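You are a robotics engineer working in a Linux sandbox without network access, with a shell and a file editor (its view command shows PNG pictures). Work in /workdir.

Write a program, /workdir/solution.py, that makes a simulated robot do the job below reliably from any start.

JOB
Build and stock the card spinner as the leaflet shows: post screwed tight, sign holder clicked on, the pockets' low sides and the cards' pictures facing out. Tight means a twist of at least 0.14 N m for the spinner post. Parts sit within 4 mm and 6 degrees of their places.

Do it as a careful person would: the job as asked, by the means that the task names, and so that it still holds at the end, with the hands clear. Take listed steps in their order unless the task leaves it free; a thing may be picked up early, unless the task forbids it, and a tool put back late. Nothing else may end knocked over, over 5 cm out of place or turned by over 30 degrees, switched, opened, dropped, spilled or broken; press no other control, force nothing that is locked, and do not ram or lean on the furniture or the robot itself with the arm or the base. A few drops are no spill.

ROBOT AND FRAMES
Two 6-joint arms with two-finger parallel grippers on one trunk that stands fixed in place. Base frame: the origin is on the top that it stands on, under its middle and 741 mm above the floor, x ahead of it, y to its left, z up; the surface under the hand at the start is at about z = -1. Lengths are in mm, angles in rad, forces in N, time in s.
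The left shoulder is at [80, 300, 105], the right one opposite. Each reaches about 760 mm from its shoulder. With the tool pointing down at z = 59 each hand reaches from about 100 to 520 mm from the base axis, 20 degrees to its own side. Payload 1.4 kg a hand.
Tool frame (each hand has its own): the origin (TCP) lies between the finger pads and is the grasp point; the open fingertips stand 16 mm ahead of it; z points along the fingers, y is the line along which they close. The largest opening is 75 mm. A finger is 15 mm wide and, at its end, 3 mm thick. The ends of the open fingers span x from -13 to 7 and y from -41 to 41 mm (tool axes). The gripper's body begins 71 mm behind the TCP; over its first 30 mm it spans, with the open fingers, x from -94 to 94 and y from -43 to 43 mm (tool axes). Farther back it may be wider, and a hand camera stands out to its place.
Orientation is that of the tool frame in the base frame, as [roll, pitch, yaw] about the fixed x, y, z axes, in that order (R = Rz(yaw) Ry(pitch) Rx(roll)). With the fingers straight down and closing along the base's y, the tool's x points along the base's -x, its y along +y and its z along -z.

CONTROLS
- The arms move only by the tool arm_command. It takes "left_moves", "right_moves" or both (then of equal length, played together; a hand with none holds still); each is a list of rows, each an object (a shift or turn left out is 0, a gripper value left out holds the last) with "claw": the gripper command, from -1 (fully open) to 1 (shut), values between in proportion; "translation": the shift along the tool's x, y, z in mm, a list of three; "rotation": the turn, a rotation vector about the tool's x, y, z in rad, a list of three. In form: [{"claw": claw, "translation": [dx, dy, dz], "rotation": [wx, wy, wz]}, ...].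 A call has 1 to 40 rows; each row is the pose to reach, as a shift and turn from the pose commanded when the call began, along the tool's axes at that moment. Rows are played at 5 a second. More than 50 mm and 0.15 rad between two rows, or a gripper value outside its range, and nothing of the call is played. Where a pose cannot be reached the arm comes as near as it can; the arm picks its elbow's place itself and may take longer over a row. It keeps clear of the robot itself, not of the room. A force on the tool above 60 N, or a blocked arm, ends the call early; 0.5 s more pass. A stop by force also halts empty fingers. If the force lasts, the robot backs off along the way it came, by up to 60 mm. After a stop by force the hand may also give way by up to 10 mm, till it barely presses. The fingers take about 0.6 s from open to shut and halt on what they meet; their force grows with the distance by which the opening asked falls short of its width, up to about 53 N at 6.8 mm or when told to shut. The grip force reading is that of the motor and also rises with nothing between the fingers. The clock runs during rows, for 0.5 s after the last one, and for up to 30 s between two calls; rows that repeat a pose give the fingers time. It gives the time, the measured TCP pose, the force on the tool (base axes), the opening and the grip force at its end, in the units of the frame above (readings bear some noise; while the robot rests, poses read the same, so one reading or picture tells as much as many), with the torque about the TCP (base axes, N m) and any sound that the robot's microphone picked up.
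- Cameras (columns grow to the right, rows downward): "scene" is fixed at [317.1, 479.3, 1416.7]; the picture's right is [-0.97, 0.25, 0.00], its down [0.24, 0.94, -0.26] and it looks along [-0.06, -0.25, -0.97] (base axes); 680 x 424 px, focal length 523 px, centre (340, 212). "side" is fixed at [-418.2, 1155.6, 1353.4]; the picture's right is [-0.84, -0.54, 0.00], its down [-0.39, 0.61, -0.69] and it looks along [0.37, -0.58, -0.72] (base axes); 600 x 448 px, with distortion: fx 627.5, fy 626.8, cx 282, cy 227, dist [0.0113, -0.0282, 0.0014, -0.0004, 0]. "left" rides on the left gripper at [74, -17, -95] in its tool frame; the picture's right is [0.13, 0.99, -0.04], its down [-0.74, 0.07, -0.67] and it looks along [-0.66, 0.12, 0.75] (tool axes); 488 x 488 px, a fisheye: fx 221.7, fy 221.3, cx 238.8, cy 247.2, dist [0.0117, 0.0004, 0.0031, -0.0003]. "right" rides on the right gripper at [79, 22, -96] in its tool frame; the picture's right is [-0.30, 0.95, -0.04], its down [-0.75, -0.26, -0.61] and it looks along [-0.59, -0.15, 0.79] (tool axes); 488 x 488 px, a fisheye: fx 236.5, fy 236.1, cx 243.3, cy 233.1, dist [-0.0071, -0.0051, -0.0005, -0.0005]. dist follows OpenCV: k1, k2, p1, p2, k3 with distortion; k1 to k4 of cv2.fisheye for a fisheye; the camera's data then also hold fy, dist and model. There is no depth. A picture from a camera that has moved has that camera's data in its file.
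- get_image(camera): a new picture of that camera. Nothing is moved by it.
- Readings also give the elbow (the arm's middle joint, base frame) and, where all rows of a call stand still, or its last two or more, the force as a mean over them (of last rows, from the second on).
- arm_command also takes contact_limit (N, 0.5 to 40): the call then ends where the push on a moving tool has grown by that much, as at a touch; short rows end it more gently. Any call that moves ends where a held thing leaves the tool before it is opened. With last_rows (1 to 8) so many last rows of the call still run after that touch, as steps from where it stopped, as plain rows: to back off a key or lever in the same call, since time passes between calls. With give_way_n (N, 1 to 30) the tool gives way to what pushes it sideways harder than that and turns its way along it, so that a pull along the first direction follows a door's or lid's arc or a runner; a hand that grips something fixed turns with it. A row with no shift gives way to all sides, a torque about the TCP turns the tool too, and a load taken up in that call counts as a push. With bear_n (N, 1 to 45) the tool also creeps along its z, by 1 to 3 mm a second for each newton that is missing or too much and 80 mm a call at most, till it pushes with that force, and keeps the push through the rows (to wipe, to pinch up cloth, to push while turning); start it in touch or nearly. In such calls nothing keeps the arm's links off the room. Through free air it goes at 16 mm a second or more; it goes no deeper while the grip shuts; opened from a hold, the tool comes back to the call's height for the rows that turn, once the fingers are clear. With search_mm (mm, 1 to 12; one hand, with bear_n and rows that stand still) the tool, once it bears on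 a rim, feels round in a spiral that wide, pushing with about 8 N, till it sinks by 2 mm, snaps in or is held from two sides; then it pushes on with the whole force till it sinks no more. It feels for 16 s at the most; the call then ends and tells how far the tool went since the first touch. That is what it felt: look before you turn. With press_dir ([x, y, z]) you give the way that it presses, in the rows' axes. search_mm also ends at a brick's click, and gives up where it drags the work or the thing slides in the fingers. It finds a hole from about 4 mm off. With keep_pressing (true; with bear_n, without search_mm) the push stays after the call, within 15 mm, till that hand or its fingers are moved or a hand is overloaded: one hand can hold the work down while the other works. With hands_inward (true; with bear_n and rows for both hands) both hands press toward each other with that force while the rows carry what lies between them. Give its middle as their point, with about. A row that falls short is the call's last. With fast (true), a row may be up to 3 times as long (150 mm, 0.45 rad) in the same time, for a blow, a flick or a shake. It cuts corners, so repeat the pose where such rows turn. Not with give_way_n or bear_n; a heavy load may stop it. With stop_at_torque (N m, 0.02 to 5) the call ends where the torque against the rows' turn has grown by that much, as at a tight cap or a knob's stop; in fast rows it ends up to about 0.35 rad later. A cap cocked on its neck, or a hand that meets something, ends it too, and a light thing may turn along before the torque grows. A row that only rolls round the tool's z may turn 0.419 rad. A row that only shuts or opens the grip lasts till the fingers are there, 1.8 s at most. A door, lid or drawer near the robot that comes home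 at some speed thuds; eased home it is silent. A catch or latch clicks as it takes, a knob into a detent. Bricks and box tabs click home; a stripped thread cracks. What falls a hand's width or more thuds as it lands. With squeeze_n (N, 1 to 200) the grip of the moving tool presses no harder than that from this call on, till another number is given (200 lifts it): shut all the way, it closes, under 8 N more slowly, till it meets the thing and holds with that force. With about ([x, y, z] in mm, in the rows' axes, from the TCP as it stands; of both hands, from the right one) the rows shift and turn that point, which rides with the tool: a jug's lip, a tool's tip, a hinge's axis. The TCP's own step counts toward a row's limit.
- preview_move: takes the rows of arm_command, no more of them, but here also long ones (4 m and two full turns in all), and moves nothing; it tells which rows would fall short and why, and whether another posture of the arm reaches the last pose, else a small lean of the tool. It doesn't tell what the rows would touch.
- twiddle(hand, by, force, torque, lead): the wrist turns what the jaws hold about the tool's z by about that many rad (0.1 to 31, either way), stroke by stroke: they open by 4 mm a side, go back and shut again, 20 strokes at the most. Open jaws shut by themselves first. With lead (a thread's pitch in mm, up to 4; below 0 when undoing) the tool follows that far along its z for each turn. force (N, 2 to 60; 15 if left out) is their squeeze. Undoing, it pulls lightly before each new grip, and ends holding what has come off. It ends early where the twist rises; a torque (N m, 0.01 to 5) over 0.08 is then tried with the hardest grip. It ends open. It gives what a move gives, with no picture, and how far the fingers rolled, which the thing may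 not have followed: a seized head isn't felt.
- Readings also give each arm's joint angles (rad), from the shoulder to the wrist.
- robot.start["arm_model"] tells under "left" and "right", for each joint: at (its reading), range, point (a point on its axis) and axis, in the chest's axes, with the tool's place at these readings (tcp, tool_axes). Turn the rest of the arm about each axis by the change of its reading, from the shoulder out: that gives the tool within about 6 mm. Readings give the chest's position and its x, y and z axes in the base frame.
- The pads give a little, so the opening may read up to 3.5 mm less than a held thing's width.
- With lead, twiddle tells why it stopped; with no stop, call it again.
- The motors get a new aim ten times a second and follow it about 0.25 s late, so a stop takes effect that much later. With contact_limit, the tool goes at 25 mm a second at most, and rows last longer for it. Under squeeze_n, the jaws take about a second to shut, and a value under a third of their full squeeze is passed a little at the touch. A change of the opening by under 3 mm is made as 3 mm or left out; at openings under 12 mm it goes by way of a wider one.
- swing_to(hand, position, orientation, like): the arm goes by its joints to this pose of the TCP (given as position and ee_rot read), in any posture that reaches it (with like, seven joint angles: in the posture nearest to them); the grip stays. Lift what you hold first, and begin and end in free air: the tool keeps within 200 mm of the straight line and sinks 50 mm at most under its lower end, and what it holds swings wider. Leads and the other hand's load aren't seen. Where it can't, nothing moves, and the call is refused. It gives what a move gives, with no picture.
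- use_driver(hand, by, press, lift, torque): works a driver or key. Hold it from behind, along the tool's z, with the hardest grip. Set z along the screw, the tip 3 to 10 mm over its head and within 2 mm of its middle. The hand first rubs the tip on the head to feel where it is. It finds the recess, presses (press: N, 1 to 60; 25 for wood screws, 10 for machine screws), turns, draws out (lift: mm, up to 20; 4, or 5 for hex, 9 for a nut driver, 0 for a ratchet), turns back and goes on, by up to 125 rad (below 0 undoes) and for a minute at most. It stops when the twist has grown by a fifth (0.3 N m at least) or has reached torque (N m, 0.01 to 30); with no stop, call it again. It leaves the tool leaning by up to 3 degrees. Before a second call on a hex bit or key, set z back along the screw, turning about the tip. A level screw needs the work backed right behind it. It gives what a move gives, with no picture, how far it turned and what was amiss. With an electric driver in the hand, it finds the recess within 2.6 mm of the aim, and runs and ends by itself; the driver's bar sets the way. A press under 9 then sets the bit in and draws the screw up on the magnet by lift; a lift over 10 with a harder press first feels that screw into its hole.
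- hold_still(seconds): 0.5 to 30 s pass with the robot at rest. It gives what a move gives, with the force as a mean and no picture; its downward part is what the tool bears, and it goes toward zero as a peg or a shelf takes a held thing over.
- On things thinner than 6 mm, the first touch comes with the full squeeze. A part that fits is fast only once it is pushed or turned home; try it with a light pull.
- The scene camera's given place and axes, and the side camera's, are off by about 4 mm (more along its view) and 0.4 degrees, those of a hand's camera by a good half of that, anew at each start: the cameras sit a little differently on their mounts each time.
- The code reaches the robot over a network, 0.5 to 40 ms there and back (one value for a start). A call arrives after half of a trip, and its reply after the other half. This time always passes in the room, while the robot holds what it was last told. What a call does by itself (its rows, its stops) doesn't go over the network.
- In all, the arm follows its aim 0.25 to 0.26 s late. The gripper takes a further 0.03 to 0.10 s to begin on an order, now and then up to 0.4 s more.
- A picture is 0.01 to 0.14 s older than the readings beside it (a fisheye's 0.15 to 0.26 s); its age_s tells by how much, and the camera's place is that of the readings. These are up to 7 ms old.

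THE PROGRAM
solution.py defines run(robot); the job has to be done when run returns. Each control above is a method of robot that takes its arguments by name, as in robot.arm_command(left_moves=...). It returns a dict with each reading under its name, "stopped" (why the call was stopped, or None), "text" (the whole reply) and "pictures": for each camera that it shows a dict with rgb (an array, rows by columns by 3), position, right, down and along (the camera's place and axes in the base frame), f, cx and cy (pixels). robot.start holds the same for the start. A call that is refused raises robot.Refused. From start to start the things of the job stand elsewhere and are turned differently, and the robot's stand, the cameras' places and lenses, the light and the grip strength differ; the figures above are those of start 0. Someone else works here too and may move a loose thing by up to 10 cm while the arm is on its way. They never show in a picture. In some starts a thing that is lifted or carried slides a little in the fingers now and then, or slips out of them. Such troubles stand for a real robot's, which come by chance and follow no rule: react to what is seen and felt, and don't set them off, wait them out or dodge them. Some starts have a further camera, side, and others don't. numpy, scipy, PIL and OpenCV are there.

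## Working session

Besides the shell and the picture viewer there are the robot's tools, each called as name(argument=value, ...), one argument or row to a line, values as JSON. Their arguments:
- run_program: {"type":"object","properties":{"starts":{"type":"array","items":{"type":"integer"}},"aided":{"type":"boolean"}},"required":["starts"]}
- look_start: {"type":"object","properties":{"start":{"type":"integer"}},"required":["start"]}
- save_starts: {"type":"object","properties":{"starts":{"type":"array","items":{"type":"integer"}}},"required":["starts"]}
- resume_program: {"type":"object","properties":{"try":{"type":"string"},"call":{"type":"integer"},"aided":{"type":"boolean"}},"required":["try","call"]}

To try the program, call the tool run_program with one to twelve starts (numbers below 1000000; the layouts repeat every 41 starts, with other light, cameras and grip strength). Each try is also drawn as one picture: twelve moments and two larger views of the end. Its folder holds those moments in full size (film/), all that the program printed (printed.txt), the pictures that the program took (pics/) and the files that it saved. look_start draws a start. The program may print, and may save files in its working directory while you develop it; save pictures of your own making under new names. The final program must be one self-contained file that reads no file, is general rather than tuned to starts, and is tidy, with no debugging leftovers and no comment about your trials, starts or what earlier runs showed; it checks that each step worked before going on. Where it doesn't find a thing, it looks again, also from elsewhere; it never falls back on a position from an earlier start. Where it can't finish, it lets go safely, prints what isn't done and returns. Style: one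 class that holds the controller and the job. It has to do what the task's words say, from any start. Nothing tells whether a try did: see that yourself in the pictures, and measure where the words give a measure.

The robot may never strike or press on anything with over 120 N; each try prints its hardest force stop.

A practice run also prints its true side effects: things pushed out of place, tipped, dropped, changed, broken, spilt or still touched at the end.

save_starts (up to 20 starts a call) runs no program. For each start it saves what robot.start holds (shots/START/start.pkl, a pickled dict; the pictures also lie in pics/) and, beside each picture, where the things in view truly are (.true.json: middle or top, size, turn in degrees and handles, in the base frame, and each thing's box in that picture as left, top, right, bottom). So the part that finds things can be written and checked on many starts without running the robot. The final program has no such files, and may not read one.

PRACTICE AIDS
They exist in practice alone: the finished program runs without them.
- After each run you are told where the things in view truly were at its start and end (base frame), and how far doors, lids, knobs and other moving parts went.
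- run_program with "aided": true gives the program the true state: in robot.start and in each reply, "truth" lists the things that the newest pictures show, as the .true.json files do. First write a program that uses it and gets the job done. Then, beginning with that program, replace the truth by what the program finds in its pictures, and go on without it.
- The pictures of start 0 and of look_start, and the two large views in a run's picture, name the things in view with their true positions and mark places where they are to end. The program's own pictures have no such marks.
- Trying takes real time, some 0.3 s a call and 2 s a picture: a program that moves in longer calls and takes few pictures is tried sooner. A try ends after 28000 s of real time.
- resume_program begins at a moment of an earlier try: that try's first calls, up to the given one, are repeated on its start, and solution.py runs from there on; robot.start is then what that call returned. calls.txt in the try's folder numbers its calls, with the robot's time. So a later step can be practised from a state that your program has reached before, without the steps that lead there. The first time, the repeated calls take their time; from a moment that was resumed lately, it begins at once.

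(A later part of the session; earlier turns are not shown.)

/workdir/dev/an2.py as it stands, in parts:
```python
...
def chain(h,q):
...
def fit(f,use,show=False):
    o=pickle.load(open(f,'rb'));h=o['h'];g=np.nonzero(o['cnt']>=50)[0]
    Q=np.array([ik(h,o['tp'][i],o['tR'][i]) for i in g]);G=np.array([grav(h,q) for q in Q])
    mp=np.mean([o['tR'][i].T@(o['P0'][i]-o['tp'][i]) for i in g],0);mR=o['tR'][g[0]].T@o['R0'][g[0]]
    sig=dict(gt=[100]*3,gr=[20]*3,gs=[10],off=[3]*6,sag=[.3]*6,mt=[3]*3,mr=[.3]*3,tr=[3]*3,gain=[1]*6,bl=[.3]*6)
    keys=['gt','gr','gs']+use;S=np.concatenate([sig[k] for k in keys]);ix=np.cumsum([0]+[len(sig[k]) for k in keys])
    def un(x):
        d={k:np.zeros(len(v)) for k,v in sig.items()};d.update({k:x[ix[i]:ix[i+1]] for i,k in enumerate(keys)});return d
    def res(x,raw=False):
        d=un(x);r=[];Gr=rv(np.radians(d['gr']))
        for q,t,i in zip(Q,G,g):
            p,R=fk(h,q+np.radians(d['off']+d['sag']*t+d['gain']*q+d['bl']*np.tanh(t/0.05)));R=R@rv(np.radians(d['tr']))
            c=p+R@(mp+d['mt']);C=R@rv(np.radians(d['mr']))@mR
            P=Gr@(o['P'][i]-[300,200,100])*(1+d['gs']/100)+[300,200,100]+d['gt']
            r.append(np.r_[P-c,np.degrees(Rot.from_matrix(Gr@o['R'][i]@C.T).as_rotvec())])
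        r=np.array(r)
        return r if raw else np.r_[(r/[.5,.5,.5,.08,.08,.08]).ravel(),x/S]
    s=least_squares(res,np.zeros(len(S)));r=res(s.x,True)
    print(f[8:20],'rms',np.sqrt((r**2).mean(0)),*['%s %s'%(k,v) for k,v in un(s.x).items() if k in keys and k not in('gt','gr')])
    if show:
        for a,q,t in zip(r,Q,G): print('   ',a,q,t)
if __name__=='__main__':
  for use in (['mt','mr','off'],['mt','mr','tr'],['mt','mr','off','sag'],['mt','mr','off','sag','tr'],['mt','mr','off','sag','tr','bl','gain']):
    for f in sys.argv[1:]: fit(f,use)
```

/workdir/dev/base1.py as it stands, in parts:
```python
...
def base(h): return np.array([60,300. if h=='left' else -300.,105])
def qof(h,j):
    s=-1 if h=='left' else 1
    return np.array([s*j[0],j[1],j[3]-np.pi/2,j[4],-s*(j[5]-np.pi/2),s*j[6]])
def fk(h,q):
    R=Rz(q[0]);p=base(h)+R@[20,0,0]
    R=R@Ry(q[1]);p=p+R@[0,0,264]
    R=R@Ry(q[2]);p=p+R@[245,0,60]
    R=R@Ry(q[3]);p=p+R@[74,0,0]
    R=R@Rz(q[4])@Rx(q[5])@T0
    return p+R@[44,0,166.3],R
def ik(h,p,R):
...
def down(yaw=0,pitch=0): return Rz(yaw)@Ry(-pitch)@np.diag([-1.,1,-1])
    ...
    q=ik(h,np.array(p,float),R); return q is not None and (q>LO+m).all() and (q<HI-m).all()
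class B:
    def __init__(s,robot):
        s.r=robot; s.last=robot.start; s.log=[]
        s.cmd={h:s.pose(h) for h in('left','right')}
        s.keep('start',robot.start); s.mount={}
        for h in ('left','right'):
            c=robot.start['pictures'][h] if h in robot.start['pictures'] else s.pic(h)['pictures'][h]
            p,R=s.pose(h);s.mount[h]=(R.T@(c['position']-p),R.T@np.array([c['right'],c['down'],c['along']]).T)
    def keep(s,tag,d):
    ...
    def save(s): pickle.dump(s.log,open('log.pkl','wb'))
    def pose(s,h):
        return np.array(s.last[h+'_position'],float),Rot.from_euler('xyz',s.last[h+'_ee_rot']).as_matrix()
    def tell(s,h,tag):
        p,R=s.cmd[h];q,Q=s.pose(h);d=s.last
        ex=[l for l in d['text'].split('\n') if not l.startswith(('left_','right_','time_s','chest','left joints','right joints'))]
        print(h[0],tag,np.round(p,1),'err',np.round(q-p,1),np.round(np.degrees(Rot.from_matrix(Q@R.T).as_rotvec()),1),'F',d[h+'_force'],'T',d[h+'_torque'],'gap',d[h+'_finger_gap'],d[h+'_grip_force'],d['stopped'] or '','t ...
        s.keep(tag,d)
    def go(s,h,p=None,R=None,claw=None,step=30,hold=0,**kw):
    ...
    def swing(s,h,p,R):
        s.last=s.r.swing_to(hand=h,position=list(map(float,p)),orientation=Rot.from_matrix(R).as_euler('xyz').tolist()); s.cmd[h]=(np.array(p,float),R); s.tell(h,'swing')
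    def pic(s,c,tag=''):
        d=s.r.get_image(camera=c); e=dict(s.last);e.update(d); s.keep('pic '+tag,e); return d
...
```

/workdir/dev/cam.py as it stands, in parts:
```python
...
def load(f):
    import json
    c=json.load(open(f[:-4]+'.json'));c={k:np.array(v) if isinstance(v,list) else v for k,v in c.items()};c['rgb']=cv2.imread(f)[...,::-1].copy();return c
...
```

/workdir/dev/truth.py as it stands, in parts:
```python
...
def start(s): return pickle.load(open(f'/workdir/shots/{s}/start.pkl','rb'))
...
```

```bash
cd /workdir && python3 - <<'E'
s=open('dev/base1.py').read()
s=s.replace("        print(h[0],tag,","        plog(h[0],tag,").replace("class B:","""def plog(*a):
    with open('trace.txt','a') as f: print(*a,file=f)
class B:""")
s+='''    def rows(s,h,poses,claw=None,tag='rows',**kw):
        p0,R0=s.cmd[h]
        rows=[dict(translation=(R0.T@(p-p0)).tolist(),rotation=Rot.from_matrix(R0.T@R).as_rotvec().tolist()) for p,R in poses]
        if claw is not None:
            for r in rows: r['claw']=claw
        s.last=s.r.arm_command(**{h+'_moves':rows},**kw); s.cmd[h]=poses[-1]
        s.tell(h,tag)
        if s.last['stopped'] or 'out of reach' in s.last['text']: s.cmd[h]=s.pose(h); return False
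        return True
    def jgo(s,h,q,hold=1):
        q0=ik(h,*s.cmd[h]);n=int(np.ceil(np.abs(q-q0).sum()/0.14+.01));n=min(n,38)
        if not s.rows(h,[fk(h,q0+(q-q0)*min(i,n)/n) for i in range(1,n+1+hold)]): s.swing(h,*s.pose(h))
'''
open('dev/base1.py','w').write(s)
E
cat dev/base1.py > solution.py; cat >> solution.py <<'E'
def run(robot):
    b=B(robot);D=np.radians;rng=np.random.default_rng(1)
    T=robot.start['truth'];post=[t for t in T if t['name']=='spinner post'][0]['centre']
    def park(h):
        return np.array([0.9 if h=='left' else -0.9,-0.3,0.2,1.3,0,0])
    for h in ('left','right'):
        p,R=b.pose(h);a=qof(h,b.last[h+'_joint angles'])[0]
        b.go(h,p+[0,0,45],down(a,0.12));b.swing(h,*fk(h,[a,-0.2,0.1,1.3,0,0]));b.jgo(h,park(h))
    b.pic('scene')
    for h in ('left','right'):
        Q=[];mp,mR=b.mount[h]
        while len(Q)<40:
            q=rng.uniform([-1.1,-.7,-1,.5,-.7,-1.7],[1.1,.8,.8,1.5,.7,1.7]);p,R=fk(h,q);c=p+R@mp
            if p[2]<180 or p[2]>330 or c[2]<190 or max(p[0],c[0])>post[0]+(20 if p[2]<290 else 100) or np.hypot(*(c-base(h))[:2])<150 or c[0]<120: continue
            d=np.array([post[0]+80,post[1]-130,50])-c;d/=np.linalg.norm(d)
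            if d@(R@[-.5,0,.86])<0.88: continue
            Q.append(q)
        q=park(h)
        while Q:
            i=int(np.argmin([np.abs(x-q).sum() for x in Q]));q=Q.pop(i);b.jgo(h,q,2);b.pic(h)
        q=np.array([0,-0.1,0.1,1.2,0,0]);b.jgo(h,q)
        for k in range(25):
            q=q+rng.normal(0,0.012,6);b.rows(h,[fk(h,q)]*4,tag='small')
        b.jgo(h,park(h))
    b.save()
E
```

```text
(no output)
```

run_program(
  starts=[4,10,19,22,26],
  aided=true,
)

```text
start 4: the program ran to its end; ended at 338 s after 221 calls; force stops 0; side effects: none; picture: runs/007_start4/film.png
truly, at the start (base frame, mm): thrust bearing middle [276.0, 191.0, 12.0], turned 67.0 degrees; spinner turntable middle [367.0, 303.0, 25.0], turned -16.0 degrees; oval sign middle [440.0, 176.0, 36.0], turned 16.0 degrees; card pocket middle [237.0, -174.0, 38.0], turned 87.0 degrees; sleeved greeting middle [234.0, -273.0, 67.0], turned -93.0 degrees; card pocket middle [277.0, -176.0, 38.0], turned 87.0 degrees; sleeved greeting middle [275.0, -275.0, 67.0], turned -93.0 degrees; card pocket middle [318.0, -179.0, 38.0], turned 87.0 degrees; sleeved greeting middle [315.0, -278.0, 67.0], turned -93.0 degrees; card pocket middle [359.0, -181.0, 38.0], turned 87.0 degrees; sleeved greeting middle [356.0, -280.0, 67.0], turned -93.0 degrees; card pocket middle [399.0, -183.0, 38.0], turned 87.0 degrees; sleeved greeting middle [396.0, -282.0, 67.0], turned -93.0 degrees; spinner post middle [375.0, 193.0, 59.0], turned -59.0 degrees; sign holder middle [324.0, 183.0, 21.0], turned 145.0 degrees; turntable board middle [362.0, 271.0, 10.0], turned -99.0 degrees
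truly, at the end (base frame, mm): thrust bearing middle [276.0, 191.0, 12.0], turned 67.0 degrees; spinner turntable middle [367.0, 303.0, 25.0], turned -16.0 degrees; oval sign middle [440.0, 176.0, 36.0], turned 16.0 degrees; card pocket middle [237.0, -174.0, 38.0], turned 87.0 degrees; sleeved greeting middle [234.0, -273.0, 67.0], turned -93.0 degrees; card pocket middle [277.0, -176.0, 38.0], turned 87.0 degrees; sleeved greeting middle [275.0, -275.0, 67.0], turned -93.0 degrees; card pocket middle [318.0, -179.0, 38.0], turned 87.0 degrees; sleeved greeting middle [315.0, -278.0, 67.0], turned -93.0 degrees; card pocket middle [359.0, -181.0, 38.0], turned 87.0 degrees; sleeved greeting middle [356.0, -280.0, 67.0], turned -93.0 degrees; card pocket middle [399.0, -183.0, 38.0], turned 87.0 degrees; sleeved greeting middle [396.0, -282.0, 67.0], turned -93.0 degrees; spinner post middle [375.0, 193.0, 59.0], turned -59.0 degrees; sign holder middle [324.0, 183.0, 21.0], turned 145.0 degrees; tea towel middle [256.0, -576.0, 21.0], its own corners [[251.0, -704.0, 1.0], [310.0, -568.0, 2.0], [235.0, -483.0, 1.0], [158.0, -639.0, 1.0]], 22% lying open

start 10: the program ran to its end; ended at 328 s after 221 calls; force stops 0; side effects: none; picture: runs/007_start10/film.png
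truly, at the start (base frame, mm): thrust bearing middle [208.0, 77.0, 14.0], turned -67.0 degrees; spinner turntable middle [262.0, 226.0, 27.0], turned -74.0 degrees; oval sign middle [382.0, 106.0, 39.0], turned -75.0 degrees; card pocket middle [286.0, -292.0, 42.0], turned -81.0 degrees; sleeved greeting middle [297.0, -400.0, 73.0], turned -82.0 degrees; card pocket middle [330.0, -286.0, 42.0], turned 98.0 degrees; sleeved greeting middle [341.0, -394.0, 73.0], turned -82.0 degrees; card pocket middle [374.0, -280.0, 42.0], turned 98.0 degrees; sleeved greeting middle [385.0, -388.0, 73.0], turned -82.0 degrees; card pocket middle [418.0, -274.0, 42.0], turned 98.0 degrees; sleeved greeting middle [430.0, -382.0, 73.0], turned -82.0 degrees; card pocket middle [463.0, -268.0, 42.0], turned 98.0 degrees; sleeved greeting middle [474.0, -376.0, 73.0], turned -82.0 degrees; spinner post middle [314.0, 96.0, 65.0], turned 179.0 degrees; sign holder middle [275.0, 71.0, 23.0], turned -61.0 degrees; turntable board middle [268.0, 191.0, 11.0], turned -80.0 degrees
truly, at the end (base frame, mm): thrust bearing middle [208.0, 77.0, 14.0], turned -67.0 degrees; spinner turntable middle [262.0, 226.0, 27.0], turned -74.0 degrees; oval sign middle [382.0, 106.0, 39.0], turned -75.0 degrees; card pocket middle [286.0, -292.0, 42.0], turned -81.0 degrees; sleeved greeting middle [297.0, -400.0, 73.0], turned -82.0 degrees; card pocket middle [330.0, -286.0, 42.0], turned 98.0 degrees; sleeved greeting middle [341.0, -394.0, 73.0], turned -82.0 degrees; card pocket middle [374.0, -280.0, 42.0], turned 98.0 degrees; sleeved greeting middle [385.0, -388.0, 73.0], turned -82.0 degrees; card pocket middle [418.0, -274.0, 42.0], turned 98.0 degrees; sleeved greeting middle [430.0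, -382.0, 73.0], turned -82.0 degrees; card pocket middle [463.0, -268.0, 42.0], turned 98.0 degrees; sleeved greeting middle [474.0, -376.0, 73.0], turned -82.0 degrees; spinner post middle [314.0, 96.0, 65.0], turned 179.0 degrees; sign holder middle [275.0, 71.0, 23.0], turned -61.0 degrees; yellow t-shirt middle [166.0, 498.0, 29.0], its own corners (two of the hem, then the upper outer ends) [[175.0, 549.0, 1.0], [184.0, 484.0, 1.0], [204.0, 419.0, 1.0], [115.0, 553.0, 1.0]], the middle of its top edge [163.0, 441.0, 22.0], 20% lying open

start 19: the program ran to its end; ended at 333 s after 221 calls; force stops 0; side effects: none; picture: runs/007_start19/film.png
truly, at the start (base frame, mm): thrust bearing middle [292.0, 53.0, 7.0], turned 115.0 degrees; spinner turntable middle [375.0, 171.0, 20.0], turned 52.0 degrees; oval sign middle [448.0, 57.0, 31.0], turned -13.0 degrees; card pocket middle [223.0, -287.0, 33.0], turned 79.0 degrees; sleeved greeting middle [207.0, -385.0, 62.0], turned -101.0 degrees; card pocket middle [263.0, -295.0, 33.0], turned 79.0 degrees; sleeved greeting middle [247.0, -393.0, 62.0], turned -101.0 degrees; card pocket middle [303.0, -303.0, 33.0], turned -101.0 degrees; sleeved greeting middle [287.0, -401.0, 62.0], turned -101.0 degrees; card pocket middle [343.0, -311.0, 33.0], turned -100.0 degrees; sleeved greeting middle [327.0, -408.0, 62.0], turned -101.0 degrees; card pocket middle [383.0, -318.0, 33.0], turned 79.0 degrees; sleeved greeting middle [367.0, -416.0, 62.0], turned -101.0 degrees; spinner post middle [403.0, 22.0, 54.0], turned -67.0 degrees; sign holder middle [341.0, 48.0, 16.0], turned 168.0 degrees; tea towel middle [202.0, -688.0, 16.0], its own corners [[187.0, -815.0, -4.0], [256.0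, -684.0, -3.0], [189.0, -593.0, -4.0], [99.0, -743.0, -4.0]], 22% lying open
truly, at the end (base frame, mm): thrust bearing middle [292.0, 53.0, 7.0], turned 115.0 degrees; spinner turntable middle [375.0, 171.0, 20.0], turned 52.0 degrees; oval sign middle [448.0, 57.0, 31.0], turned -13.0 degrees; card pocket middle [223.0, -287.0, 33.0], turned 79.0 degrees; sleeved greeting middle [207.0, -385.0, 62.0], turned -101.0 degrees; card pocket middle [263.0, -295.0, 33.0], turned 79.0 degrees; sleeved greeting middle [247.0, -393.0, 62.0], turned -101.0 degrees; card pocket middle [303.0, -303.0, 33.0], turned -101.0 degrees; sleeved greeting middle [287.0, -401.0, 62.0], turned -101.0 degrees; card pocket middle [343.0, -311.0, 33.0], turned -100.0 degrees; sleeved greeting middle [327.0, -408.0, 62.0], turned -101.0 degrees; card pocket middle [383.0, -318.0, 33.0], turned 79.0 degrees; sleeved greeting middle [367.0, -416.0, 62.0], turned -101.0 degrees; spinner post middle [403.0, 22.0, 54.0], turned -67.0 degrees; sign holder middle [341.0, 48.0, 16.0], turned 168.0 degrees; pocket rack middle [294.0, -350.0, 8.0], turned -101.0 degrees

start 22: the program ran to its end; ended at 335 s after 221 calls; force stops 0; side effects: none; picture: runs/007_start22/film.png
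truly, at the start (base frame, mm): thrust bearing middle [255.0, 143.0, 12.0], turned -146.0 degrees; spinner turntable middle [353.0, 261.0, 26.0], turned 173.0 degrees; oval sign middle [411.0, 136.0, 38.0], turned 85.0 degrees; card pocket middle [210.0, -232.0, 40.0], turned 78.0 degrees; sleeved greeting middle [186.0, -335.0, 71.0], turned -102.0 degrees; card pocket middle [253.0, -241.0, 40.0], turned 78.0 degrees; sleeved greeting middle [228.0, -344.0, 71.0], turned -102.0 degrees; card pocket middle [295.0, -250.0, 40.0], turned -101.0 degrees; sleeved greeting middle [271.0, -353.0, 71.0], turned -102.0 degrees; card pocket middle [338.0, -258.0, 40.0], turned 78.0 degrees; sleeved greeting middle [314.0, -361.0, 71.0], turned -102.0 degrees; card pocket middle [381.0, -267.0, 40.0], turned 78.0 degrees; sleeved greeting middle [356.0, -370.0, 71.0], turned -102.0 degrees; spinner post middle [342.0, 114.0, 62.0], turned 47.0 degrees; sign holder middle [306.0, 134.0, 21.0], turned 89.0 degrees; turntable board middle [347.0, 227.0, 11.0], turned -100.0 degrees
truly, at the end (base frame, mm): thrust bearing middle [255.0, 143.0, 12.0], turned -146.0 degrees; spinner turntable middle [353.0, 261.0, 26.0], turned 173.0 degrees; oval sign middle [411.0, 136.0, 38.0], turned 85.0 degrees; card pocket middle [210.0, -232.0, 40.0], turned 78.0 degrees; sleeved greeting middle [186.0, -335.0, 71.0], turned -102.0 degrees; card pocket middle [253.0, -241.0, 40.0], turned 78.0 degrees; sleeved greeting middle [228.0, -344.0, 71.0], turned -102.0 degrees; card pocket middle [295.0, -250.0, 40.0], turned -101.0 degrees; sleeved greeting middle [271.0, -353.0, 71.0], turned -102.0 degrees; card pocket middle [338.0, -258.0, 40.0], turned 78.0 degrees; sleeved greeting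 middle [314.0, -361.0, 71.0], turned -102.0 degrees; card pocket middle [381.0, -267.0, 40.0], turned 78.0 degrees; sleeved greeting middle [356.0, -370.0, 71.0], turned -102.0 degrees; spinner post middle [342.0, 114.0, 62.0], turned 47.0 degrees; sign holder middle [306.0, 134.0, 21.0], turned 89.0 degrees; tea towel middle [195.0, -617.0, 20.0], its own corners [[183.0, -744.0, 0.0], [249.0, -612.0, 1.0], [179.0, -523.0, 0.0], [93.0, -675.0, 0.0]], 22% lying open

start 26: the program ran to its end; ended at 322 s after 221 calls; force stops 0; side effects: none; picture: runs/007_start26/film.png
truly, at the start (base frame, mm): thrust bearing middle [214.0, 153.0, 8.0], turned -134.0 degrees; spinner turntable middle [286.0, 261.0, 21.0], turned 154.0 degrees; oval sign middle [374.0, 119.0, 33.0], turned 56.0 degrees; card pocket middle [233.0, -238.0, 35.0], turned 92.0 degrees; sleeved greeting middle [234.0, -344.0, 66.0], turned -88.0 degrees; card pocket middle [276.0, -236.0, 35.0], turned 92.0 degrees; sleeved greeting middle [278.0, -342.0, 66.0], turned -88.0 degrees; card pocket middle [320.0, -234.0, 35.0], turned 92.0 degrees; sleeved greeting middle [321.0, -340.0, 66.0], turned -88.0 degrees; card pocket middle [363.0, -232.0, 35.0], turned 92.0 degrees; sleeved greeting middle [365.0, -338.0, 66.0], turned -88.0 degrees; card pocket middle [407.0, -231.0, 35.0], turned 92.0 degrees; sleeved greeting middle [408.0, -336.0, 66.0], turned -88.0 degrees; spinner post middle [313.0, 113.0, 58.0], turned 60.0 degrees; sign holder middle [265.0, 127.0, 17.0], turned -166.0 degrees; pocket rack middle [322.0, -286.0, 8.0], turned -88.0 degrees
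truly, at the end (base frame, mm): thrust bearing middle [214.0, 153.0, 8.0], turned -134.0 degrees; spinner turntable middle [286.0, 261.0, 21.0], turned 154.0 degrees; oval sign middle [374.0, 119.0, 33.0], turned 56.0 degrees; card pocket middle [233.0, -238.0, 35.0], turned 92.0 degrees; sleeved greeting middle [234.0, -344.0, 66.0], turned -88.0 degrees; card pocket middle [276.0, -236.0, 35.0], turned 92.0 degrees; sleeved greeting middle [278.0, -342.0, 66.0], turned -88.0 degrees; card pocket middle [320.0, -234.0, 35.0], turned 92.0 degrees; sleeved greeting middle [321.0, -340.0, 66.0], turned -88.0 degrees; card pocket middle [363.0, -232.0, 35.0], turned 92.0 degrees; sleeved greeting middle [365.0, -338.0, 66.0], turned -88.0 degrees; card pocket middle [407.0, -231.0, 35.0], turned 92.0 degrees; sleeved greeting middle [408.0, -336.0, 66.0], turned -88.0 degrees; spinner post middle [313.0, 113.0, 58.0], turned 60.0 degrees; sign holder middle [265.0, 127.0, 17.0], turned -166.0 degrees; yellow t-shirt middle [267.0, 563.0, 23.0], its own corners (two of the hem, then the upper outer ends) [[285.0, 612.0, -4.0], [282.0, 546.0, -4.0], [291.0, 479.0, -4.0], [227.0, 627.0, -4.0]], the middle of its top edge [254.0, 508.0, 17.0], 20% lying open
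```

```bash
cd /workdir/dev; grep -h "reach" ../runs/007*/trace.txt | cut -c1-30,130-300 | head; export OMP_NUM_THREADS=1; (python3 sfm.py left ../runs/007_start* | cut -c1-80 & python3 sfm.py right ../runs/007_start* | cut -c1-80 ; wait) | grep pts
```

```text
../runs/007_start10 right pts 1160 median err 0.24123395676487552 counts [  0 19
../runs/007_start19 right pts 1171 median err 0.24803759484380117 counts [  0 20
../runs/007_start22 right pts 1399 median err 0.2561178413084382 counts [ 77 156
../runs/007_start26 right pts 1004 median err 0.224323958072642 counts [ 49 191 
../runs/007_start4 right pts 1168 median err 0.22774036373668452 counts [ 39 108
../runs/007_start10 left pts 1450 median err 0.241212953842437 counts [ 44 133 2
../runs/007_start19 left pts 1453 median err 0.2607083662737161 counts [ 38 129 
../runs/007_start22 left pts 1414 median err 0.222639191009195 counts [125 225 3
../runs/007_start26 left pts 1392 median err 0.21435381260834552 counts [114 194
../runs/007_start4 left pts 1170 median err 0.2309469788070217 counts [ 67 186 1
```

```bash
cd /workdir/dev; python3 - <<'E'
s=open('an2.py').read()
s=s.replace("bl=[.3]*6)","bl=[.3]*6,dir=[.3]*6)").replace("+d['bl']*np.tanh(t/0.05))","+d['bl']*np.tanh(t/0.05)+d['dir']*np.tanh((o['q'][i]-o['q'][i-1])/0.02))").replace("o['cnt']>=50","(o['cnt']>=70)&(np.arange(len(o['cnt']))>1)").replace("f[8:20]","f[12:19]+h[0]")
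s=s[:s.index("if __name__")]+"""if __name__=='__main__':
  for use in (['mt','mr','off'],['mt','mr','off','sag','dir']):
    for f in sys.argv[1:]: fit(f,use)
"""
s=s.replace("k not in('gt','gr')","k not in('gt','gr','gs','mr')")
open('an2.py','w').write(s)
E
python3 an2.py ../runs/007_start*/sfm_*.pkl; cat > an3.py <<'E'
from an2 import *
np.set_printoptions(precision=1)
for run in sys.argv[1:]:
  L=pickle.load(open(run+'/log.pkl','rb'))
  for h in ('left','right'):
    E=[];T=[];M=[];S=[];prev=None
    for t,d in L:
        if t in('rows','small'):
            qc=ik(h,*d['cmd'][h]);q=ik(h,np.array(d[h+'_position']),Rot.from_euler('xyz',d[h+'_ee_rot']).as_matrix())
            if prev is not None and np.abs(qc-prev[0]).max()>1e-6:
                P,A,p,R=chain(h,q);J=np.hstack([np.cross(A,(p-P)/1000),A])
                T.append(J@np.r_[d[h+'_force'],d[h+'_torque']]);E.append(q-qc);M.append(qc-prev[1]);S.append(t=='small')
            prev=qc,q
    E,T,M,S=map(np.array,(E,T,M,S))
    lag=-(E*np.sign(M))*1000
    print(run[-7:],h[0],'kp',(E*T).sum(0)/(E*E).sum(0),'mean',E.mean(0)*1000,'lag big',lag[~S].mean(0),'sd',lag[~S].std(0),'small',np.array([lag[S&(abs(M[:,j])>0.012),j].mean() for j in range(6)]))
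E
python3 an3.py ../runs/007_start*
```

```text
start10l rms [0.57 0.57 0.47 0.13 0.13 0.17] off [-0.05  0.44 -0.02  3.19  1.42 -2.45] mt [ 0.08 -1.56  1.01]
start10r rms [0.74 0.66 0.53 0.13 0.14 0.15] off [-0.02  0.23  0.04  0.66  0.12 -0.06] mt [0.2  1.15 0.19]
start19l rms [0.52 0.62 0.6  0.13 0.16 0.16] off [-0.02  0.41 -0.94  0.23  1.4  -1.67] mt [ 1.34 -0.27 -0.86]
start19r rms [0.82 0.67 0.48 0.15 0.12 0.2 ] off [-0.01 -0.13 -0.08  5.5  -0.21  2.37] mt [-0.26  1.62 -3.99]
start22l rms [0.52 0.65 0.4  0.12 0.12 0.18] off [ 0.03 -0.04  0.06 -1.24 -1.49 -1.02] mt [ 0.36 -1.   -1.27]
start22r rms [0.57 0.68 0.52 0.11 0.1  0.14] off [-0.03  0.8  -0.43  0.46 -0.45 -3.6 ] mt [-1.06  0.71 -0.42]
start26l rms [0.55 0.57 0.55 0.11 0.15 0.15] off [ 0.02  0.48 -0.34  3.49 -1.43 -0.61] mt [-1.84  0.27 -1.53]
start26r rms [0.53 0.43 0.41 0.09 0.11 0.15] off [ 0.18  0.33 -0.1  -1.68 -2.33  1.87] mt [-1.32  2.28 -0.96]
start4/l rms [0.5  0.54 0.69 0.13 0.15 0.14] off [ 0.    0.14 -0.28 -0.47 -0.19  0.26] mt [ 0.83  0.44 -5.79]
start4/r rms [0.59 0.74 0.57 0.11 0.12 0.14] off [-0.09  0.35 -0.42  1.23  1.4  -0.96] mt [ 2.84  1.09 -7.23]
start10l rms [0.4  0.38 0.44 0.08 0.08 0.09] off [-0.05  0.5  -0.41  3.04  1.44 -2.49] sag [-0.    0.04  0.11  0.15  1.03  0.  ] mt [ 0.23 -1.65  1.65] dir [-0.14 -0.03 -0.01 -0.   -0.02 -0.04]
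start10r rms [0.49 0.47 0.5  0.05 0.09 0.08] off [-0.01  0.16 -0.13  0.36  0.03 -0.05] sag [0.   0.05 0.08 0.27 0.85 0.  ] mt [0.34 1.16 0.79] dir [-0.15 -0.02  0.   -0.02 -0.04 -0.03]
start19l rms [0.35 0.42 0.64 0.09 0.09 0.08] off [-0.02  0.29 -1.27  0.05  1.42 -1.71] sag [-0.    0.04  0.1   0.08  0.8   0.  ] mt [ 1.79 -0.32 -0.  ] dir [-0.13 -0.01 -0.04 -0.04 -0.03 -0.02]
start19r rms [0.78 0.51 0.41 0.09 0.07 0.13] off [-0.02 -0.18  0.02  5.23 -0.22  2.37] sag [-0.    0.05  0.04  0.19  1.   -0.  ] mt [-0.18  1.72 -3.24] dir [-0.13 -0.01 -0.01 -0.   -0.02 -0.02]
start22l rms [0.43 0.51 0.4  0.08 0.07 0.1 ] off [ 0.03 -0.08  0.04 -1.48 -1.45 -1.03] sag [0.   0.04 0.06 0.1  0.91 0.  ] mt [ 0.68 -0.96 -0.99] dir [-0.12 -0.03 -0.02 -0.03 -0.   -0.05]
start22r rms [0.44 0.46 0.41 0.07 0.06 0.07] off [-0.03  0.79 -0.56  0.2  -0.46 -3.57] sag [0.   0.04 0.07 0.17 0.9  0.  ] mt [-0.72  0.76 -0.01] dir [-0.14 -0.01 -0.01 -0.01 -0.02 -0.03]
start26l rms [0.38 0.41 0.51 0.06 0.07 0.08] off [ 0.01  0.48 -0.46  3.31 -1.33 -0.63] sag [-0.    0.04  0.07  0.17  1.16 -0.  ] mt [-1.56  0.16 -0.79] dir [-0.11 -0.02 -0.01 -0.03 -0.02 -0.05]
start26r rms [0.36 0.32 0.37 0.05 0.07 0.06] off [ 0.19  0.16  0.18 -2.08 -2.38  1.83] sag [ 0.    0.05  0.03  0.2   0.75 -0.  ] mt [-1.27  2.24 -0.31] dir [-0.12 -0.02 -0.01 -0.01 -0.02 -0.03]
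start4/l rms [0.38 0.44 0.65 0.08 0.08 0.08] off [-0.   -0.02 -0.09 -0.94 -0.13  0.27] sag [-0.    0.06  0.05  0.28  0.96  0.  ] mt [ 1.14  0.48 -5.22] dir [-0.11 -0.02 -0.   -0.   -0.01 -0.02]
start4/r rms [0.48 0.53 0.46 0.06 0.08 0.08] off [-0.09  0.24 -0.38  0.98  1.38 -1.01] sag [ 0.    0.04  0.04  0.17  0.73 -0.  ] mt [ 3.13  1.14 -6.69] dir [-0.13 -0.02 -0.   -0.02 -0.04 -0.01]
start10 l kp [  4.4 -12.8  27.5   0.6   4.9   3.1] mean [-1.2 -1.3  2.9 -1.3  0.9 -1.5] lag big [2.  2.6 3.2 5.1 3.1 3.8] sd [2.7 2.9 4.2 4.2 3.6 3.1] small [1.6 5.9 7.7 6.7 4.9 4.8]
start10 r kp [ 12.8 -11.5  29.7  -5.5  -1.6   0.8] mean [ 0.6 -0.6  1.3 -0.7  0.   0.6] lag big [3.3 3.4 2.9 5.4 3.  3. ] sd [2.4 3.4 4.4 3.8 3.4 2.7] small [2.4 6.1 3.8 5.6 4.4 5. ]
start19 l kp [ 8.2 -8.   8.1  4.2  1.2  1.1] mean [ 1.1  0.3 -0.2  1.4 -0.3  0.6] lag big [2.7 5.3 5.  3.5 4.2 3. ] sd [4.  5.7 8.8 5.5 4.8 3.7] small [2.3 7.  2.4 3.  2.9 3. ]
start19 r kp [ 1.7 -6.2 26.3 -8.1  5.1 -0.2] mean [ 0.1  0.8  0.6  1.5 -0.6  0.4] lag big [3.6 3.9 4.7 3.5 4.1 2.3] sd [4.3 5.3 6.7 6.4 4.2 4.6] small [3.5 6.7 5.1 3.6 4.1 3.1]
start22 l kp [ -2.6 -12.9  16.3  -1.3   3.1   3.1] mean [-0.   0.3  1.2 -0.6  0.4  0.6] lag big [2.1 3.2 3.1 4.5 3.9 3.4] sd [2.6 2.7 3.9 3.3 3.3 2.9] small [2.3 4.3 2.3 4.4 4.4 3.8]
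start22 r kp [12.4 -6.8 23.9 -2.7  1.2  2.2] mean [ 0.1 -1.3  2.1 -0.6  0.  -0.2] lag big [2.  3.2 3.3 3.4 3.5 3. ] sd [2.1 2.9 4.7 3.6 3.1 3. ] small [3.7 5.5 3.3 5.  4.5 4.1]
start26 l kp [10.  -2.2 24.3 -1.4  0.2  2.4] mean [-0.  -1.1  1.5  0.5 -0.1 -1.1] lag big [0.8 3.  2.8 4.7 3.1 4.6] sd [3.5 3.6 4.6 4.6 3.8 5.1] small [3.4 6.2 8.2 6.1 5.  3.3]
start26 r kp [10.9 10.  14.5  2.3  3.5  2.2] mean [ 0.6 -0.5  0.4  0.4 -0.2  0.6] lag big [2.1 2.8 2.4 3.7 3.5 2.8] sd [3.4 2.8 4.5 3.6 4.2 3.5] small [3.6 3.3 3.  5.  5.5 1.5]
_start4 l kp [ 4.5  3.6 22.7 -0.4  0.8  0.8] mean [ 0.4  0.4  0.   1.2 -0.6  0.1] lag big [2.5 2.7 2.3 3.3 5.5 3.4] sd [4.1 3.3 4.6 3.7 3.5 3.7] small [2.1 2.8 4.1 6.  6.7 3.2]
_start4 r kp [10.2 -9.8 16.9  3.8  2.1  0.3] mean [ 0.8 -0.7  0.8  0.7 -1.1  0.4] lag big [2.4 2.7 3.1 4.3 3.8 2. ] sd [4.  4.1 5.1 3.8 4.2 3.4] small [2.7 4.1 5.  4.2 5.7 3.1]
```

```bash
mkdir -p /workdir/src && cd /workdir/src && cat > a_geom.py <<'E'
"""Builds and stocks a card spinner with two soft arms and their hand cameras.

Lengths are in mm and angles in rad; a pose is a 4 x 4 matrix in the base frame.
"""
import itertools
from types import SimpleNamespace

import cv2
import numpy as np
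from scipy.optimize import least_squares
from scipy.spatial.transform import Rotation

DEG = np.pi / 180
HANDS = ("left", "right")
UP = np.array([0.0, 0.0, 1.0])


# ---------------------------------------------------------------------------- poses

def shift(x=0.0, y=0.0, z=0.0):
    pose = np.eye(4)
    pose[:3, 3] = x, y, z
    return pose


def turn(axis, angle):
    """A turn about the x (0), y (1) or z (2) axis."""
    i, j = (axis + 1) % 3, (axis + 2) % 3
    pose = np.eye(4)
    pose[i, i] = pose[j, j] = np.cos(angle)
    pose[j, i] = np.sin(angle)
    pose[i, j] = -pose[j, i]
    return pose


def to_pose(vector):
    """The pose for a shift and a rotation vector, six numbers in all."""
    pose = shift(*vector[:3])
    pose[:3, :3] = cv2.Rodrigues(np.array(vector[3:6], float))[0]
    return pose


def to_vector(pose):
    return np.r_[pose[:3, 3], Rotation.from_matrix(pose[:3, :3]).as_rotvec()]


def inverse(pose):
    result = np.eye(4)
    result[:3, :3] = pose[:3, :3].T
    result[:3, 3] = -pose[:3, 3] @ pose[:3, :3]
    return result


def apply(pose, points):
    return np.asarray(points, float) @ pose[:3, :3].T + pose[:3, 3]


def difference(goal, pose):
    """The shift and turn, in base axes, that take pose to goal."""
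    return np.r_[goal[:3, 3] - pose[:3, 3], to_vector(goal @ inverse(pose))[3:]]


def nudged(pose, vector):
    """The pose shifted, and turned about its own origin, along the base axes."""
    result = to_pose(np.r_[0, 0, 0, vector[3:6]]) @ pose
    result[:3, 3] = pose[:3, 3] + vector[:3]
    return result


def heading(pose):
    return np.arctan2(pose[1, 0], pose[0, 0])


def lean(pose):
    return np.arccos(np.clip(pose[2, 2], -1, 1))


def upright(place, yaw=0.0):
    return shift(*place) @ turn(2, yaw)


def wrap(angle, period=2 * np.pi):
    return (angle + period / 2) % period - period / 2


def norm(vectors):
    return np.linalg.norm(vectors, axis=-1)


def unit(vectors):
    return vectors / (norm(vectors)[..., None] + 1e-12)


# ---------------------------------------------------------------------------- arms

ARM_ROOT = {"left": np.array([60.0, 300.0, 105.0]), "right": np.array([60.0, -300.0, 105.0])}
SHOULDER, UPPER_ARM, FOREARM, WRIST = 20.0, 264.0, (245.0, 60.0), 74.0
LINKS = [(2, shift(SHOULDER)), (1, shift(z=UPPER_ARM)), (1, shift(FOREARM[0], 0, FOREARM[1])),
         (1, shift(WRIST)), (2, shift()), (0, turn(1, np.pi / 2) @ shift(44.0, 0, 166.3))]
JOINT_LOW = np.array([-2.0, -1.5, -1.5, -1.5, -1.5, -2.03])
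JOINT_HIGH = np.array([2.0, 2.0, 1.45, 1.505, 1.5, 2.03])
LINK_MASS = np.array([0.0, 1.47, 0.98, 0.47, 0.4, 0.7])
JOINT_SAG = np.array([0.05, 0.045, 0.06, 0.18, 0.9, 0.3]) * DEG    # per N m, unseen by the motors
FIRST_JOINT_PLAY = 0.13 * DEG


def chain(hand, joints):
    """The joints' places and axes, and the tool's pose."""
    pose, places, axes = shift(*ARM_ROOT[hand]), [], []
    for (axis, link), angle in zip(LINKS, joints):
        places.append(pose[:3, 3])
        axes.append(pose[:3, axis])
        pose = pose @ turn(axis, angle) @ link
    return np.array(places), np.array(axes), pose


def forward(hand, joints):
    return chain(hand, joints)[2]


def solve(hand, pose):
    """The joint angles for a tool pose; they are NaN beyond the arm's length."""
    wrist = pose @ inverse(LINKS[5][1])
    x, y, z = wrist[:3, 3] - ARM_ROOT[hand]
    swing = np.arctan2(y, x)
    axes = turn(2, -swing) @ wrist
    pitch = np.arctan2(-axes[2, 0], axes[0, 0])
    out, up = np.hypot(x, y) - SHOULDER - WRIST * np.cos(pitch), z + WRIST * np.sin(pitch)
    span = np.hypot(out, up)
    cosine = (UPPER_ARM ** 2 + span ** 2 - np.hypot(*FOREARM) ** 2) / (2 * UPPER_ARM * span)
    if cosine > 0.99:
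        return np.full(6, np.nan)
    upper = np.arctan2(out, up) - np.arccos(cosine)
    fore = (np.arctan2(UPPER_ARM * np.cos(upper) - up, out - UPPER_ARM * np.sin(upper))
            + np.arctan2(FOREARM[1], FOREARM[0]))
    return np.array([swing, upper, fore - upper, pitch - fore,
                     np.arcsin(np.clip(axes[1, 0], -1, 1)), np.arctan2(-axes[1, 2], axes[1, 1])])


def joint_room(joints):
    """The angle left to the nearest joint end; negative out of reach."""
    return np.nan_to_num(np.minimum(joints - JOINT_LOW, JOINT_HIGH - joints).min(), nan=-1.0)


def torques(hand, joints, force, point):
    """The joint torques (N m) of a force (N) at a point."""
    places, axes, _ = chain(hand, joints)
    return (np.cross(point - places, force) * axes).sum(1) / 1000


def sag(hand, joints, load=0.0):
    """How far the joints give under the arm's weight and a load (kg) in the hand."""
    places, axes, tool = chain(hand, joints)
    middles = np.vstack([(places[:-1] + places[1:]) / 2, places[5] + 80 * tool[:3, 2], tool[:3, 3]])
    masses = np.r_[LINK_MASS, load]
    moment = np.cumsum((middles * masses[:, None])[::-1], 0)[:0:-1]
    lever = moment - np.cumsum(masses[::-1])[:0:-1, None] * places
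    return JOINT_SAG * 9.81e-3 * (lever[:, 0] * axes[:, 1] - lever[:, 1] * axes[:, 0])


# ---------------------------------------------------------------------------- cameras

def camera_pose(picture):
    left, _, right = np.linalg.svd(np.array([picture[k] for k in ("right", "down", "along")]).T)
    pose = shift(*picture["position"])
    pose[:3, :3] = left @ right
    return pose


def lens_of(picture):
    dist = np.array(picture.get("dist", np.zeros(5)), float)
    fisheye = picture.get("model") == "fisheye"
    return SimpleNamespace(focal=np.array([picture["f"], picture.get("fy", picture["f"])]),
                           centre=np.array([picture["cx"], picture["cy"]]), fisheye=fisheye,
                           radial=np.r_[dist[::-1] if fisheye else dist[[4, 1, 0]], 1.0])


def project(lens, points):
    """The pixels of points given in the camera's frame."""
    off_axis = norm(points[..., :2]) + 1e-9
    if lens.fisheye:
        radius = np.arctan2(off_axis, points[..., 2])
    else:
        radius = off_axis / np.maximum(points[..., 2], 1e-3)
    radius = radius * np.polyval(lens.radial, np.minimum(radius, 1.3) ** 2)
    return points[..., :2] * (radius / off_axis)[..., None] * lens.focal + lens.centre


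def sight_lines(lens, pixels):
    """The unit directions, in the camera's frame, of pixels."""
    plane = (np.asarray(pixels, float) - lens.centre) / lens.focal
    radius = bent = norm(plane) + 1e-9
    for _ in range(6):
        radius = bent / np.polyval(lens.radial, np.minimum(radius, 1.3) ** 2)
    angle = radius if lens.fisheye else np.arctan(radius)
    return np.concatenate([plane * (np.sin(angle) / bent)[..., None], np.cos(angle)[..., None]], -1)


def match_views(views):
    """Sight lines to the same features in two views: the views' indices and both directions."""
    sift, found, rows = cv2.SIFT_create(contrastThreshold=0.015, enable_precise_upscale=True), [], []
    for view in views:
        keys, looks = sift.detectAndCompute(cv2.cvtColor(view.rgb, cv2.COLOR_RGB2GRAY), None)
        found.append((np.array([key.pt for key in keys]), np.sqrt(looks / looks.sum(1)[:, None])))
    for i, j in itertools.combinations(range(len(views)), 2):
        unlike = np.sqrt(np.maximum(2 - 2 * found[i][1] @ found[j][1].T, 0))
        best, nearest = unlike.argmin(1), np.partition(unlike, 1, axis=1)
        here, there = found[i][0], found[j][0][best]
        good = ((nearest[:, 0] < 0.72 * nearest[:, 1]) & (norm(here - there) > 5)
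                & (unlike.argmin(0)[best] == np.arange(len(best))))
        rows.append(np.hstack([np.tile([i, j], (good.sum(), 1)),
                               sight_lines(views[i].lens, here[good]),
                               sight_lines(views[j].lens, there[good])]))
    rows = np.vstack(rows)
    return rows[:, 0].astype(int), rows[:, 1].astype(int), rows[:, 2:5], rows[:, 5:8]


def sight_line_misses(cameras, matches):
    """By what angle matched sight lines miss each other, and its slopes by both cameras' poses."""
    i, j, here, there = matches
    a = np.einsum("nij,nj->ni", cameras[i, :3, :3], here)
    b = np.einsum("nij,nj->ni", cameras[j, :3, :3], there)
    between = cameras[j, :3, 3] - cameras[i, :3, 3]
    normal, by_a, by_b = np.cross(a, b), np.cross(b, between), np.cross(between, a)
    size = np.hypot(norm(by_a), norm(by_b)) + 1e-6
    slopes = np.hstack([-normal, np.cross(a, by_a), normal, np.cross(b, by_b)])
    return (normal * between).sum(1) / size, slopes / size[:, None]


def calibrate(views):
    """Both arms' joint offsets and camera mount errors, such that their views agree."""
    matches, count = match_views(views), len(views)
    arm_spread = np.r_[np.array([0.4, 0.4, 0.5, 3, 2, 2]) * DEG, 2, 2, 3, np.full(3, 0.2 * DEG)]
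    view_spread = np.r_[np.full(3, 0.35), np.full(3, 0.06 * DEG)]
    spread = np.r_[np.tile(arm_spread, 2), np.tile(view_spread, count)]

    def cameras(values):
        poses = []
        for view, own in zip(views, values[24:].reshape(-1, 6)):
            arm = values[12 * HANDS.index(view.hand):]
            tool = forward(view.hand, view.joints + arm[:6])
            poses.append(nudged(tool @ nudged(view.mount, arm[6:12]), own))
        return np.array(poses)

    values = np.zeros(len(spread))
    columns = np.hstack([6 * index[:, None] + np.arange(6) for index in matches[:2]])
    for tolerance in np.r_[np.geomspace(0.05, 0.0015, 14), np.full(6, 0.0015)]:
        poses = cameras(values)
        misses, slopes = sight_line_misses(poses, matches)
        by_pose = np.zeros((len(misses), 6 * count))
        np.put_along_axis(by_pose, columns, slopes, 1)
        by_arm = [np.ravel([difference(*pair) for pair in zip(cameras(values + step), poses)]) / 1e-4
                  for step in 1e-4 * np.eye(len(values))[:24]]
        jacobian = np.hstack([by_pose @ np.transpose(by_arm), by_pose])
        weighted = jacobian.T * (tolerance / (tolerance ** 2 + misses ** 2 / 4)) ** 2
        values -= np.linalg.solve(weighted @ jacobian + np.diag(spread ** -2),
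                                  weighted @ misses + values / spread ** 2)
    return dict(zip(HANDS, values[:24].reshape(2, 12))), int((abs(misses) < 0.003).sum())
E
cd /workdir/dev && cat > tcal.py <<'E'
import sys,pickle,time;sys.path.insert(0,'../src')
from a_geom import *
np.set_printoptions(precision=2,suppress=True,linewidth=190)
def rp(d,h):
    T=shift(*d[h+'_position']);T[:3,:3]=Rotation.from_euler('xyz',d[h+'_ee_rot']).as_matrix();return T
def views(run):
    L=pickle.load(open(run+'/log.pkl','rb'));V=[];j1={}
    for t,d in L:
        for h in HANDS:
            T=rp(d,h);q=solve(h,T);j1[h]=np.clip(j1.get(h,q[0]),q[0]-FIRST_JOINT_PLAY,q[0]+FIRST_JOINT_PLAY)
            if h in d['pictures'] and t!='start':
                p=d['pictures'][h];q=q+sag(h,q);q[0]=j1[h]
                V.append(SimpleNamespace(hand=h,joints=q,mount=inverse(T)@camera_pose(p),lens=lens_of(p),rgb=p['rgb']))
    return V
if __name__=='__main__':
  for run in sys.argv[1:]:
    V=views(run);rng=np.random.default_rng(0);out=[]
    idx=rng.permutation(40)
    for k in range(4):
        t=time.time();sel=idx[k*10:k*10+10];c,n=calibrate([V[i] for i in sel]+[V[40+i] for i in sel])
        row=[]
        for h in HANDS:
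            q=np.array([0,.6,-.1,.8,.2,.3]);T=forward(h,q+c[h][:6]*[0,1,1,1,1,1]);row+=[difference(T,forward(h,q))*[1,1,1,57,57,57],c[h][6:9]]
        out.append(np.r_[np.concatenate(row),(c['left'][0]-c['right'][0])/DEG])
    print(run[-7:],n,round(time.time()-t,1),'mean',np.mean(out,0));print('                  sd',np.std(out,0,ddof=1))
E
python3 tcal.py ../runs/007*
```

```text
start10 11973 3.1 mean [-13.31   2.12  -2.92   0.78   2.61   2.82  -0.41  -1.64   1.89  -2.59   0.21  -1.3    0.07   0.6   -0.08  -0.35   0.66   0.05  -0.6 ]
                  sd [0.16 0.14 0.47 0.05 0.04 0.03 0.41 0.21 0.41 0.23 0.26 0.53 0.09 0.03 0.14 0.3  0.27 0.72 0.17]
start19 13303 4.3 mean [  4.04   2.65   5.38   0.87  -1.34   1.96   1.79  -0.31  -0.28 -20.9    1.33  -0.71   0.39   5.53  -2.54  -0.88   1.87  -1.93  -0.52]
                  sd [0.54 0.39 0.8  0.13 0.08 0.03 0.44 0.66 0.94 0.5  0.29 1.32 0.11 0.13 0.16 0.82 0.5  1.33 0.17]
start22 14338 3.6 mean [ 5.38 -5.07 -1.46 -1.75 -1.58  0.69 -0.47 -0.88  0.1  -0.56 -4.07 -3.89 -1.43 -0.41  3.23 -1.93  0.89  0.29 -0.09]
                  sd [0.76 0.04 1.34 0.01 0.16 0.12 0.63 0.22 0.6  0.39 0.24 0.92 0.08 0.06 0.05 0.11 0.37 0.52 0.11]
start26 16470 3.2 mean [-12.79  -4.06  -5.53  -1.39   3.19   0.25  -2.24  -0.11   0.7    9.62  -5.21   1.44  -1.7   -1.48  -2.43  -2.38   2.19  -0.25  -0.48]
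                  sd [0.73 0.22 1.68 0.08 0.1  0.09 0.54 0.3  1.13 0.18 0.05 1.31 0.02 0.09 0.05 0.3  0.28 0.33 0.12]
_start4 9776 2.7 mean [ 4.44 -0.25  1.12 -0.08 -0.92 -0.27  1.03  0.52 -5.67 -2.88  3.19  0.89  1.09  0.45  1.3   2.56  1.24 -5.84  0.31]
                  sd [0.32 0.18 0.4  0.06 0.04 0.02 0.26 0.09 0.33 0.25 0.15 0.47 0.05 0.09 0.07 0.36 0.07 0.48 0.08]
```

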